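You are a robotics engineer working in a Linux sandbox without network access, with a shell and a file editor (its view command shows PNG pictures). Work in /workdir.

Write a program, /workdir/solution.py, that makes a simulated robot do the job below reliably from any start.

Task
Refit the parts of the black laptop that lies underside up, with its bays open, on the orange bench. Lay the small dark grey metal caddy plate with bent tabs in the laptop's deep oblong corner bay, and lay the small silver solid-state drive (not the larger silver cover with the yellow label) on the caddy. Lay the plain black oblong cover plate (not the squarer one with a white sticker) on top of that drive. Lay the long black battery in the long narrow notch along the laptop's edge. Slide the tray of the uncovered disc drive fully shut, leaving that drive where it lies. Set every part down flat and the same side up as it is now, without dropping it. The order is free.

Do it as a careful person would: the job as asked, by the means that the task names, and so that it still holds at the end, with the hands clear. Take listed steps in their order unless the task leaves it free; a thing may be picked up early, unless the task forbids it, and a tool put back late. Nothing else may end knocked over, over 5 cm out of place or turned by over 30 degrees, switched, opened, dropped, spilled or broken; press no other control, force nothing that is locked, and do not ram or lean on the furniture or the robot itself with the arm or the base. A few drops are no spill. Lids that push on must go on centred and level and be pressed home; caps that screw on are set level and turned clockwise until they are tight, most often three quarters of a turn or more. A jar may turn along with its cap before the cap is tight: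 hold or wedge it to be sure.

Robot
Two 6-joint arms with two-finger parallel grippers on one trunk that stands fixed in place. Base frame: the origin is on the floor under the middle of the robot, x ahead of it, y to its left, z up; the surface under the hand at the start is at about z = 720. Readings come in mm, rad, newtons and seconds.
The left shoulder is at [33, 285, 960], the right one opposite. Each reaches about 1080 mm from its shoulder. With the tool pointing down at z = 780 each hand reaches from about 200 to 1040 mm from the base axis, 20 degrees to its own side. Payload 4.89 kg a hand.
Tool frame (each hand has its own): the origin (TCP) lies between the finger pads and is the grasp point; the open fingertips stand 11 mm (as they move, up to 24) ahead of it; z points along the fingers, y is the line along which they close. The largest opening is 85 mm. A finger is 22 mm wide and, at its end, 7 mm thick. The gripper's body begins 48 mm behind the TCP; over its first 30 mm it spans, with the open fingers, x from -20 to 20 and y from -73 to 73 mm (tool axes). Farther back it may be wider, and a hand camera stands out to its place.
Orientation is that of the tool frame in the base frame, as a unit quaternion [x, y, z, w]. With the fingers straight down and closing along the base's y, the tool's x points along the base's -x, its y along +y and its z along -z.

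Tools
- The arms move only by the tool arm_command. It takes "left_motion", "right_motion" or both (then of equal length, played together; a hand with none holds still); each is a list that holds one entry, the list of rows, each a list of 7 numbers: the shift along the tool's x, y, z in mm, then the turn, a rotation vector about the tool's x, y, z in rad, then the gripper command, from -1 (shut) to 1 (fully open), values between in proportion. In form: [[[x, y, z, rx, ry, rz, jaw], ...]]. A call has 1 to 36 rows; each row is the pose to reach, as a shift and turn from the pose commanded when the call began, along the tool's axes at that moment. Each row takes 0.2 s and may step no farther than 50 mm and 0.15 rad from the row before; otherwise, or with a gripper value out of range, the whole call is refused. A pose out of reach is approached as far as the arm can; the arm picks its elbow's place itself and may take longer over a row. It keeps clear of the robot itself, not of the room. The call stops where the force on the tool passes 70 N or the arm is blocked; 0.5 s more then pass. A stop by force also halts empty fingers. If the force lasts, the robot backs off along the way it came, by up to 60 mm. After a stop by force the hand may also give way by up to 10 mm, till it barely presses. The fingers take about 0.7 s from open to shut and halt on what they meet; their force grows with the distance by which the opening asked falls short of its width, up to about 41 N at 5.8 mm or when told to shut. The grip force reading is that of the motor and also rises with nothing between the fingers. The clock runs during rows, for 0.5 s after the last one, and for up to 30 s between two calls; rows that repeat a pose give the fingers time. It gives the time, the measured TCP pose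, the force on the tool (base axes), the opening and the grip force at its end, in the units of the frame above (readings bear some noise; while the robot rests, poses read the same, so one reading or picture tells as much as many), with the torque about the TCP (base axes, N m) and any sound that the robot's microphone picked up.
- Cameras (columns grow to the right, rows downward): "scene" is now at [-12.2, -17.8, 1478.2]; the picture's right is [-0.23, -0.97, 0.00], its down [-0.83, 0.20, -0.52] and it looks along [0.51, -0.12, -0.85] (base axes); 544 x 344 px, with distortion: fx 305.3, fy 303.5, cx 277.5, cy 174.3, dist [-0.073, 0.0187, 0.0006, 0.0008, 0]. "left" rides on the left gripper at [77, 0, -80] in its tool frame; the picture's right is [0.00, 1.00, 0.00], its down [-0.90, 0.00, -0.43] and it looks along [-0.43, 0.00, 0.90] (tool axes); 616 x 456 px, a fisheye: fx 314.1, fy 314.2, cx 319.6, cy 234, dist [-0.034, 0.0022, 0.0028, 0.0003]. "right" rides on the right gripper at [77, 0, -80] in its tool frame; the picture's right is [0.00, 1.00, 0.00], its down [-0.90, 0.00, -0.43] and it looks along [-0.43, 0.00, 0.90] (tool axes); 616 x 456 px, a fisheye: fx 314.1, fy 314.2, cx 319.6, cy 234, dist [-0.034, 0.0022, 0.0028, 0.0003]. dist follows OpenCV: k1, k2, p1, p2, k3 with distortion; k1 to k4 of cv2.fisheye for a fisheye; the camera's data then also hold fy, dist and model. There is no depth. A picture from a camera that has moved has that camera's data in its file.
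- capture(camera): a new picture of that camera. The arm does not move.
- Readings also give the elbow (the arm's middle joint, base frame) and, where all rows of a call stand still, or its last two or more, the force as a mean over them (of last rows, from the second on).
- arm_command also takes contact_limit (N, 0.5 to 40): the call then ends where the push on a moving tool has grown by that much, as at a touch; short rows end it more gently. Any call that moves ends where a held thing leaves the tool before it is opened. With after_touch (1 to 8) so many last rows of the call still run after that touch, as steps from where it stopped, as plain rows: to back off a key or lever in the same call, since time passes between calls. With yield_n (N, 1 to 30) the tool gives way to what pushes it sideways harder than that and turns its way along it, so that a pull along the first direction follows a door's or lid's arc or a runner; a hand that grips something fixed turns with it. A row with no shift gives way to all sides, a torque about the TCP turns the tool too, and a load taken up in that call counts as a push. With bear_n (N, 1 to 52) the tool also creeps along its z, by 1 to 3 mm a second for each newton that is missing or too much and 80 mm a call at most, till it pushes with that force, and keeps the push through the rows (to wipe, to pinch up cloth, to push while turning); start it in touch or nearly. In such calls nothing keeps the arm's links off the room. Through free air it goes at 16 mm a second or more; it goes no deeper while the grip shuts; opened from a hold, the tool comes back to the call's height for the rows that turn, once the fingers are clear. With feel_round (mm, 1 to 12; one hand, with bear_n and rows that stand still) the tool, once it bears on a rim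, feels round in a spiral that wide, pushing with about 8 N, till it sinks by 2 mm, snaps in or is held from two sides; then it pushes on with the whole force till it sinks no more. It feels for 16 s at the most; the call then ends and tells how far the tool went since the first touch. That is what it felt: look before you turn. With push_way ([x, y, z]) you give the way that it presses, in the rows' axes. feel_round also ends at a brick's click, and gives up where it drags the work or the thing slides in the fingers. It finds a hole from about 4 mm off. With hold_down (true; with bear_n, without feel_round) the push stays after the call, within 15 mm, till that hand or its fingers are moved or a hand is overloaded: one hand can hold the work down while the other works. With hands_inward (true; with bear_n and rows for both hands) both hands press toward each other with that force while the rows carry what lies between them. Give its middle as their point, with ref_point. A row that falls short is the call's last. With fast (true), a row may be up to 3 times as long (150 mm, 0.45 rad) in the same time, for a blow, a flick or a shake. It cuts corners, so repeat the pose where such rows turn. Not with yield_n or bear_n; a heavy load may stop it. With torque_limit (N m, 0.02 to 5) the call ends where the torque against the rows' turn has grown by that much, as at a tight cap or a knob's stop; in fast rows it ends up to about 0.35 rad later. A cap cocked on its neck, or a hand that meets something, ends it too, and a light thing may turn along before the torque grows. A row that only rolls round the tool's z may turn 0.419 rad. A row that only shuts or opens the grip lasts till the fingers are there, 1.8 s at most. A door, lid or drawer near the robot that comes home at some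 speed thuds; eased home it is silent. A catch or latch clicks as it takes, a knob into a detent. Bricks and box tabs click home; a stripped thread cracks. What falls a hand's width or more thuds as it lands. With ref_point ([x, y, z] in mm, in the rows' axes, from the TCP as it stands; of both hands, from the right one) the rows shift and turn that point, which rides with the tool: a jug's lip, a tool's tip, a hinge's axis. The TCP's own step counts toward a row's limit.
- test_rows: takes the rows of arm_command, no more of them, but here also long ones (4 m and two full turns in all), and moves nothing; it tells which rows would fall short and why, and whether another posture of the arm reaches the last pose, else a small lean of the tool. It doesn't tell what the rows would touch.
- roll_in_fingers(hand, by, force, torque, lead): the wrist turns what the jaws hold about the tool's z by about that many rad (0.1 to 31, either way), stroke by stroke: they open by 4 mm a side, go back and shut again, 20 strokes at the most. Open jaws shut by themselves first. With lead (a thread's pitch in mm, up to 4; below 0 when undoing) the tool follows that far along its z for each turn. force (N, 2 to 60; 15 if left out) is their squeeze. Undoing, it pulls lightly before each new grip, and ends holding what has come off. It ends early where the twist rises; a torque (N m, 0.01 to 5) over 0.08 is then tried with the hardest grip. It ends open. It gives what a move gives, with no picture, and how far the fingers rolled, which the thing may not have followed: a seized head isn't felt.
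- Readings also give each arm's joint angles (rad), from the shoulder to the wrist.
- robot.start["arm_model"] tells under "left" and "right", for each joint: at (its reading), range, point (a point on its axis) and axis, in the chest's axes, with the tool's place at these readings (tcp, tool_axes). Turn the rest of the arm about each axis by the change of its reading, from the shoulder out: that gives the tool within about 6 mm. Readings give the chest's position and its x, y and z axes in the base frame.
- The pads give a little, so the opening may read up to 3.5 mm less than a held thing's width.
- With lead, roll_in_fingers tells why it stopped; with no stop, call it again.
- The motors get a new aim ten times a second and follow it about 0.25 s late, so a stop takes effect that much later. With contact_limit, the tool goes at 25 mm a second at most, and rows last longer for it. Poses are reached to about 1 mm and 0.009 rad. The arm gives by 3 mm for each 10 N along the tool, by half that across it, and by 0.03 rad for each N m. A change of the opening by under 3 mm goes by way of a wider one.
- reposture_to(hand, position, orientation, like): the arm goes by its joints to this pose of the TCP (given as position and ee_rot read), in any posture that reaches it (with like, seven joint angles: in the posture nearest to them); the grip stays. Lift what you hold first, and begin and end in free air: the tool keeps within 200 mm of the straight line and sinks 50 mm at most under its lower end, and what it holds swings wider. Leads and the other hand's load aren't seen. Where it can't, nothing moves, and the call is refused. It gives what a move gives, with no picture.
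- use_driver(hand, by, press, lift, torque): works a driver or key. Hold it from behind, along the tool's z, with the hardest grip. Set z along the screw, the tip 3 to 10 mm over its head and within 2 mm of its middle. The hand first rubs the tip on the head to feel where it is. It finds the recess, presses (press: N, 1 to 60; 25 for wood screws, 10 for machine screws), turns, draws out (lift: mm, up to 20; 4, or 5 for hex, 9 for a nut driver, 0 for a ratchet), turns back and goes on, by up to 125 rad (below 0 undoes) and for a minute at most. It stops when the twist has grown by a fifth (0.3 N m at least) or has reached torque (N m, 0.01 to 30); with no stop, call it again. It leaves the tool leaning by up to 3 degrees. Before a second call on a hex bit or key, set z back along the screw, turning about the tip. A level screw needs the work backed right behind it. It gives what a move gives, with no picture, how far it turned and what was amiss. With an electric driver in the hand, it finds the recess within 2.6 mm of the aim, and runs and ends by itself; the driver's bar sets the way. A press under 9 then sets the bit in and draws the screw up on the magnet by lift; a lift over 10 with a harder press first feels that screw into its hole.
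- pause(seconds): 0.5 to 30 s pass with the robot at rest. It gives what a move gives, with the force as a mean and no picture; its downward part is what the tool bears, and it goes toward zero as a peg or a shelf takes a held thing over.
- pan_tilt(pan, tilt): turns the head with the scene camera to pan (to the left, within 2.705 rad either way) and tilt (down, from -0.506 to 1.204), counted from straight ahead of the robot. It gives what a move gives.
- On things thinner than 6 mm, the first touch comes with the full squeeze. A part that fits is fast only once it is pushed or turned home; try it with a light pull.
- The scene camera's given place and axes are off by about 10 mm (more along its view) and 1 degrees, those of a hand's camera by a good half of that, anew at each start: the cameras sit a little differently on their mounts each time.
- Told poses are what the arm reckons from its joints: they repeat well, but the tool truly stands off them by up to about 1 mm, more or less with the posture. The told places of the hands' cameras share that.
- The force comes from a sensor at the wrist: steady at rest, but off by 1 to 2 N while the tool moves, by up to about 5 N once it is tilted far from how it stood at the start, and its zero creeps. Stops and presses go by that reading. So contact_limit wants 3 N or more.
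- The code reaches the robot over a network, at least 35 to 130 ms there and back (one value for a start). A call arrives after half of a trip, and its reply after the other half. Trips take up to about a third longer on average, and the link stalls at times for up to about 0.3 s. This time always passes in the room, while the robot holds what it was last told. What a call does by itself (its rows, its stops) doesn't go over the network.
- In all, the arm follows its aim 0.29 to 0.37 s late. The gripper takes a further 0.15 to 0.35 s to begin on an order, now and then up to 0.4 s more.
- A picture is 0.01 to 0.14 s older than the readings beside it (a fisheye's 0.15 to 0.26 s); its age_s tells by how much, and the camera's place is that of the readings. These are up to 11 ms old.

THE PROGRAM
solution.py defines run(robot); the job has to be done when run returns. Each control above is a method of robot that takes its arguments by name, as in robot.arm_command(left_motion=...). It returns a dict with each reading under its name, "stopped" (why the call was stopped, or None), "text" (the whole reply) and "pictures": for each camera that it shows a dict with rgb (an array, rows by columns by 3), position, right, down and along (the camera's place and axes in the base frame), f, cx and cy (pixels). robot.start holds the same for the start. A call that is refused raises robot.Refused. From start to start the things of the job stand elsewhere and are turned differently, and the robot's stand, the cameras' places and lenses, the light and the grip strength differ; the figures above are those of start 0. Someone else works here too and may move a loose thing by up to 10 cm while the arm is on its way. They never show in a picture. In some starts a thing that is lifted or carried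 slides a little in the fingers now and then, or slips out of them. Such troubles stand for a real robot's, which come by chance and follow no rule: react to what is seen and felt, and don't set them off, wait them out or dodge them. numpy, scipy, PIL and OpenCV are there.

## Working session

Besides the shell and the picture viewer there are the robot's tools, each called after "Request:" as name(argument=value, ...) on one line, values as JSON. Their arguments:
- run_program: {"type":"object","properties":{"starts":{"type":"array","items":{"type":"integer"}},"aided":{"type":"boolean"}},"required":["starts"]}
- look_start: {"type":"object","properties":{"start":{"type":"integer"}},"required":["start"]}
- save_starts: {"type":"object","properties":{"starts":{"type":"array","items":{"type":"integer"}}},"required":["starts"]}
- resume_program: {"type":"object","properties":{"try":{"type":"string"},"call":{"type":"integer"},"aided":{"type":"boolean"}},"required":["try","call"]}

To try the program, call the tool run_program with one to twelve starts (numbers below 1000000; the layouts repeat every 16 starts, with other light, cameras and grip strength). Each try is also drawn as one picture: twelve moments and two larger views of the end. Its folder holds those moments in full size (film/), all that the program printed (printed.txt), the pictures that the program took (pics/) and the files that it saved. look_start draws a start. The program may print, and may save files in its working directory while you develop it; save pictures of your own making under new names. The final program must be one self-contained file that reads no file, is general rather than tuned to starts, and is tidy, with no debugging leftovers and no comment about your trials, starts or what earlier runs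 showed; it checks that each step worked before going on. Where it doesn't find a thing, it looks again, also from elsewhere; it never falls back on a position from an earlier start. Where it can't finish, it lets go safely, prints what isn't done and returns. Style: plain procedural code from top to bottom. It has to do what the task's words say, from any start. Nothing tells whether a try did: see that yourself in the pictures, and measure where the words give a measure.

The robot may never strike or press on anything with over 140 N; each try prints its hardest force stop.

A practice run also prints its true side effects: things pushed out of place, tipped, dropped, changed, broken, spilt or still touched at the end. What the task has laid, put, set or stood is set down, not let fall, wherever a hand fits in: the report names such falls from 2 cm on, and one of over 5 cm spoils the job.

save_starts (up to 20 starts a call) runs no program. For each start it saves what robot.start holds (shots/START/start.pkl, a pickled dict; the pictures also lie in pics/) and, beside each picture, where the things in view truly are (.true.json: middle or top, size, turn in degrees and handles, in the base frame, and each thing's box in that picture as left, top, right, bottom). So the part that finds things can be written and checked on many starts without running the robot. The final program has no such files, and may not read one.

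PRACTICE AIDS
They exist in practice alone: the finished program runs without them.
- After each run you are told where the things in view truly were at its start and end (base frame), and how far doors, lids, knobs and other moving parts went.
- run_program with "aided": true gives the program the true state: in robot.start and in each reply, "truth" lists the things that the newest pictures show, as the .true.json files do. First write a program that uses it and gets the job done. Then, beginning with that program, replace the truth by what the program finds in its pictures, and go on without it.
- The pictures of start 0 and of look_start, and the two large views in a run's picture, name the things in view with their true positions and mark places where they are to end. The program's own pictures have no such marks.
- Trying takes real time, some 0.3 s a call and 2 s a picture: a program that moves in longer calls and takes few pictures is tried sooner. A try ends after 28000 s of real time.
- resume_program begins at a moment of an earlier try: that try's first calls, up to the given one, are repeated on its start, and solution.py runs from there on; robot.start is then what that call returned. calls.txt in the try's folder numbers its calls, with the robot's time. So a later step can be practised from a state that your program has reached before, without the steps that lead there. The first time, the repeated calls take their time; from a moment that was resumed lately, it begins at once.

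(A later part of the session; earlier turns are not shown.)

```bash
cd /workdir && cp final_tested.py solution.py && cmp solution.py runs/017_start73/solution.py && echo "final file restored"; r=$(ls -d runs/*_start49 | tail -1); echo $r; grep "INJECT\|settled\|TROUBLE" $r/log.txt | cut -c1-120; for n in "disk caddy" "solid-state drive" "service cover"; do grep "T $n" $r/log.txt | tail -1 | cut -c1-100; done
```

```text
final file restored
runs/018_start49
93 210.7 INJECT battery 1 0.65 [ 532.3 -130.9  807.5]
182 343.0 hover_over TROUBLE the battery wasn't found
182 343.0 pick TROUBLE the battery wasn't found
257 481.5 hover_over TROUBLE the battery wasn't found
257 481.5 pick TROUBLE the battery wasn't found
332 617.8 hover_over TROUBLE the battery wasn't found
332 617.8 pick TROUBLE the battery wasn't found
407 753.7 hover_over TROUBLE the battery wasn't found
407 753.7 pick TROUBLE the battery wasn't found
428 824.9 INJECT caddy 1 0.62 [ 543.8 -130.2  786.5]
438 839.4 settled caddy False
475 903.4 settled caddy True
500 961.6 INJECT solid-state drive 0 0.63 [701.4 -63.4 793.6]
542 1035.7 settled solid-state drive True
563 1092.2 INJECT cover plate 0 0.89 [ 440.2 -162.3  779.9]
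587 1138.2 pick TROUBLE something was in the fingers' way at the cover plate
628 1207.3 settled cover plate True
462 876.6       T disk caddy [590.0, -124.0, 742.0] -175.0 0 None inhand [ 0.6 -0.5 26.9]
529 1009.6       T solid-state drive [589.0, -120.0, 748.0] -175.0 0 None inhand [ 2.3  0.1 20.8]
617 1184.1       T service cover [589.0, -108.0, 753.0] 5.0 0 None inhand [ 0.7  0.3 13.9]
```

```bash
cd /workdir && grep "T laptop battery" runs/018_start49/log.txt | tail -3 | cut -c1-110; for r in runs/016_* runs/017_*; do cmp -s solution.py $r/solution.py && cat $r/printed.txt; done | sort | uniq -c; grep -c "truth\|open(\|pickle\|INJECT" solution.py; wc -l solution.py; python3 -c "import solution; print(solution.run)"; grep -A12 "INJECT battery" runs/018_start49/log.txt | grep "snap\|locate" | cut -c1-110
```

```text
93 208.2       T laptop battery [529.0, -132.0, 780.0] 95.0 0 None inhand [ 0.7  3.5 27.8]
94 210.7       T laptop battery [478.0, -137.0, 735.0] 98.0 171 None inhand [ 1.2 54.6 72.8]
579 1117.0       T laptop battery [479.0, -138.0, 735.0] 97.0 171 None inhand [11.6 64.5 25.7]
     16 All parts are in place and the tray is shut.
0
816 solution.py
<function run at 0x7f65625a8a40>
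108 230.0 snap v019 [ 527.  -111.4  898.3] -85
108 230.0 locate battery 130 [ 475.7 -138.8  746.4  -82.3    9. ] 0.57
108 230.0 locate battery 130 [ 480.3 -139.2  766.6  -82.3    6.8] 0.4
108 230.0 locate battery 40 [ 567.6 -117.4  737.7   96.    11.5] 0.45
108 230.0 locate battery 40 [558.5 -95.2 778.5 -84.7   5.9] 0.37
111 235.3 snap v020 [ 475.1 -119.5  889.2] -82
111 235.3 locate battery 130 [ 483.3 -137.1  740.6   97.7   10.9] 0.53
111 235.3 locate battery 130 [ 475.4 -138.4  751.7  -82.3    3.3] 0.42
111 235.3 locate battery 40 [ 477.5 -138.4  747.4  -82.1   10.4] 0.51
111 235.3 locate battery 40 [ 475.8 -138.6  753.1  -82.3    4.7] 0.42
111 235.3 locate battery 240 [378.2 -65.4 739.3 -89.8   0.8] 0.89
```

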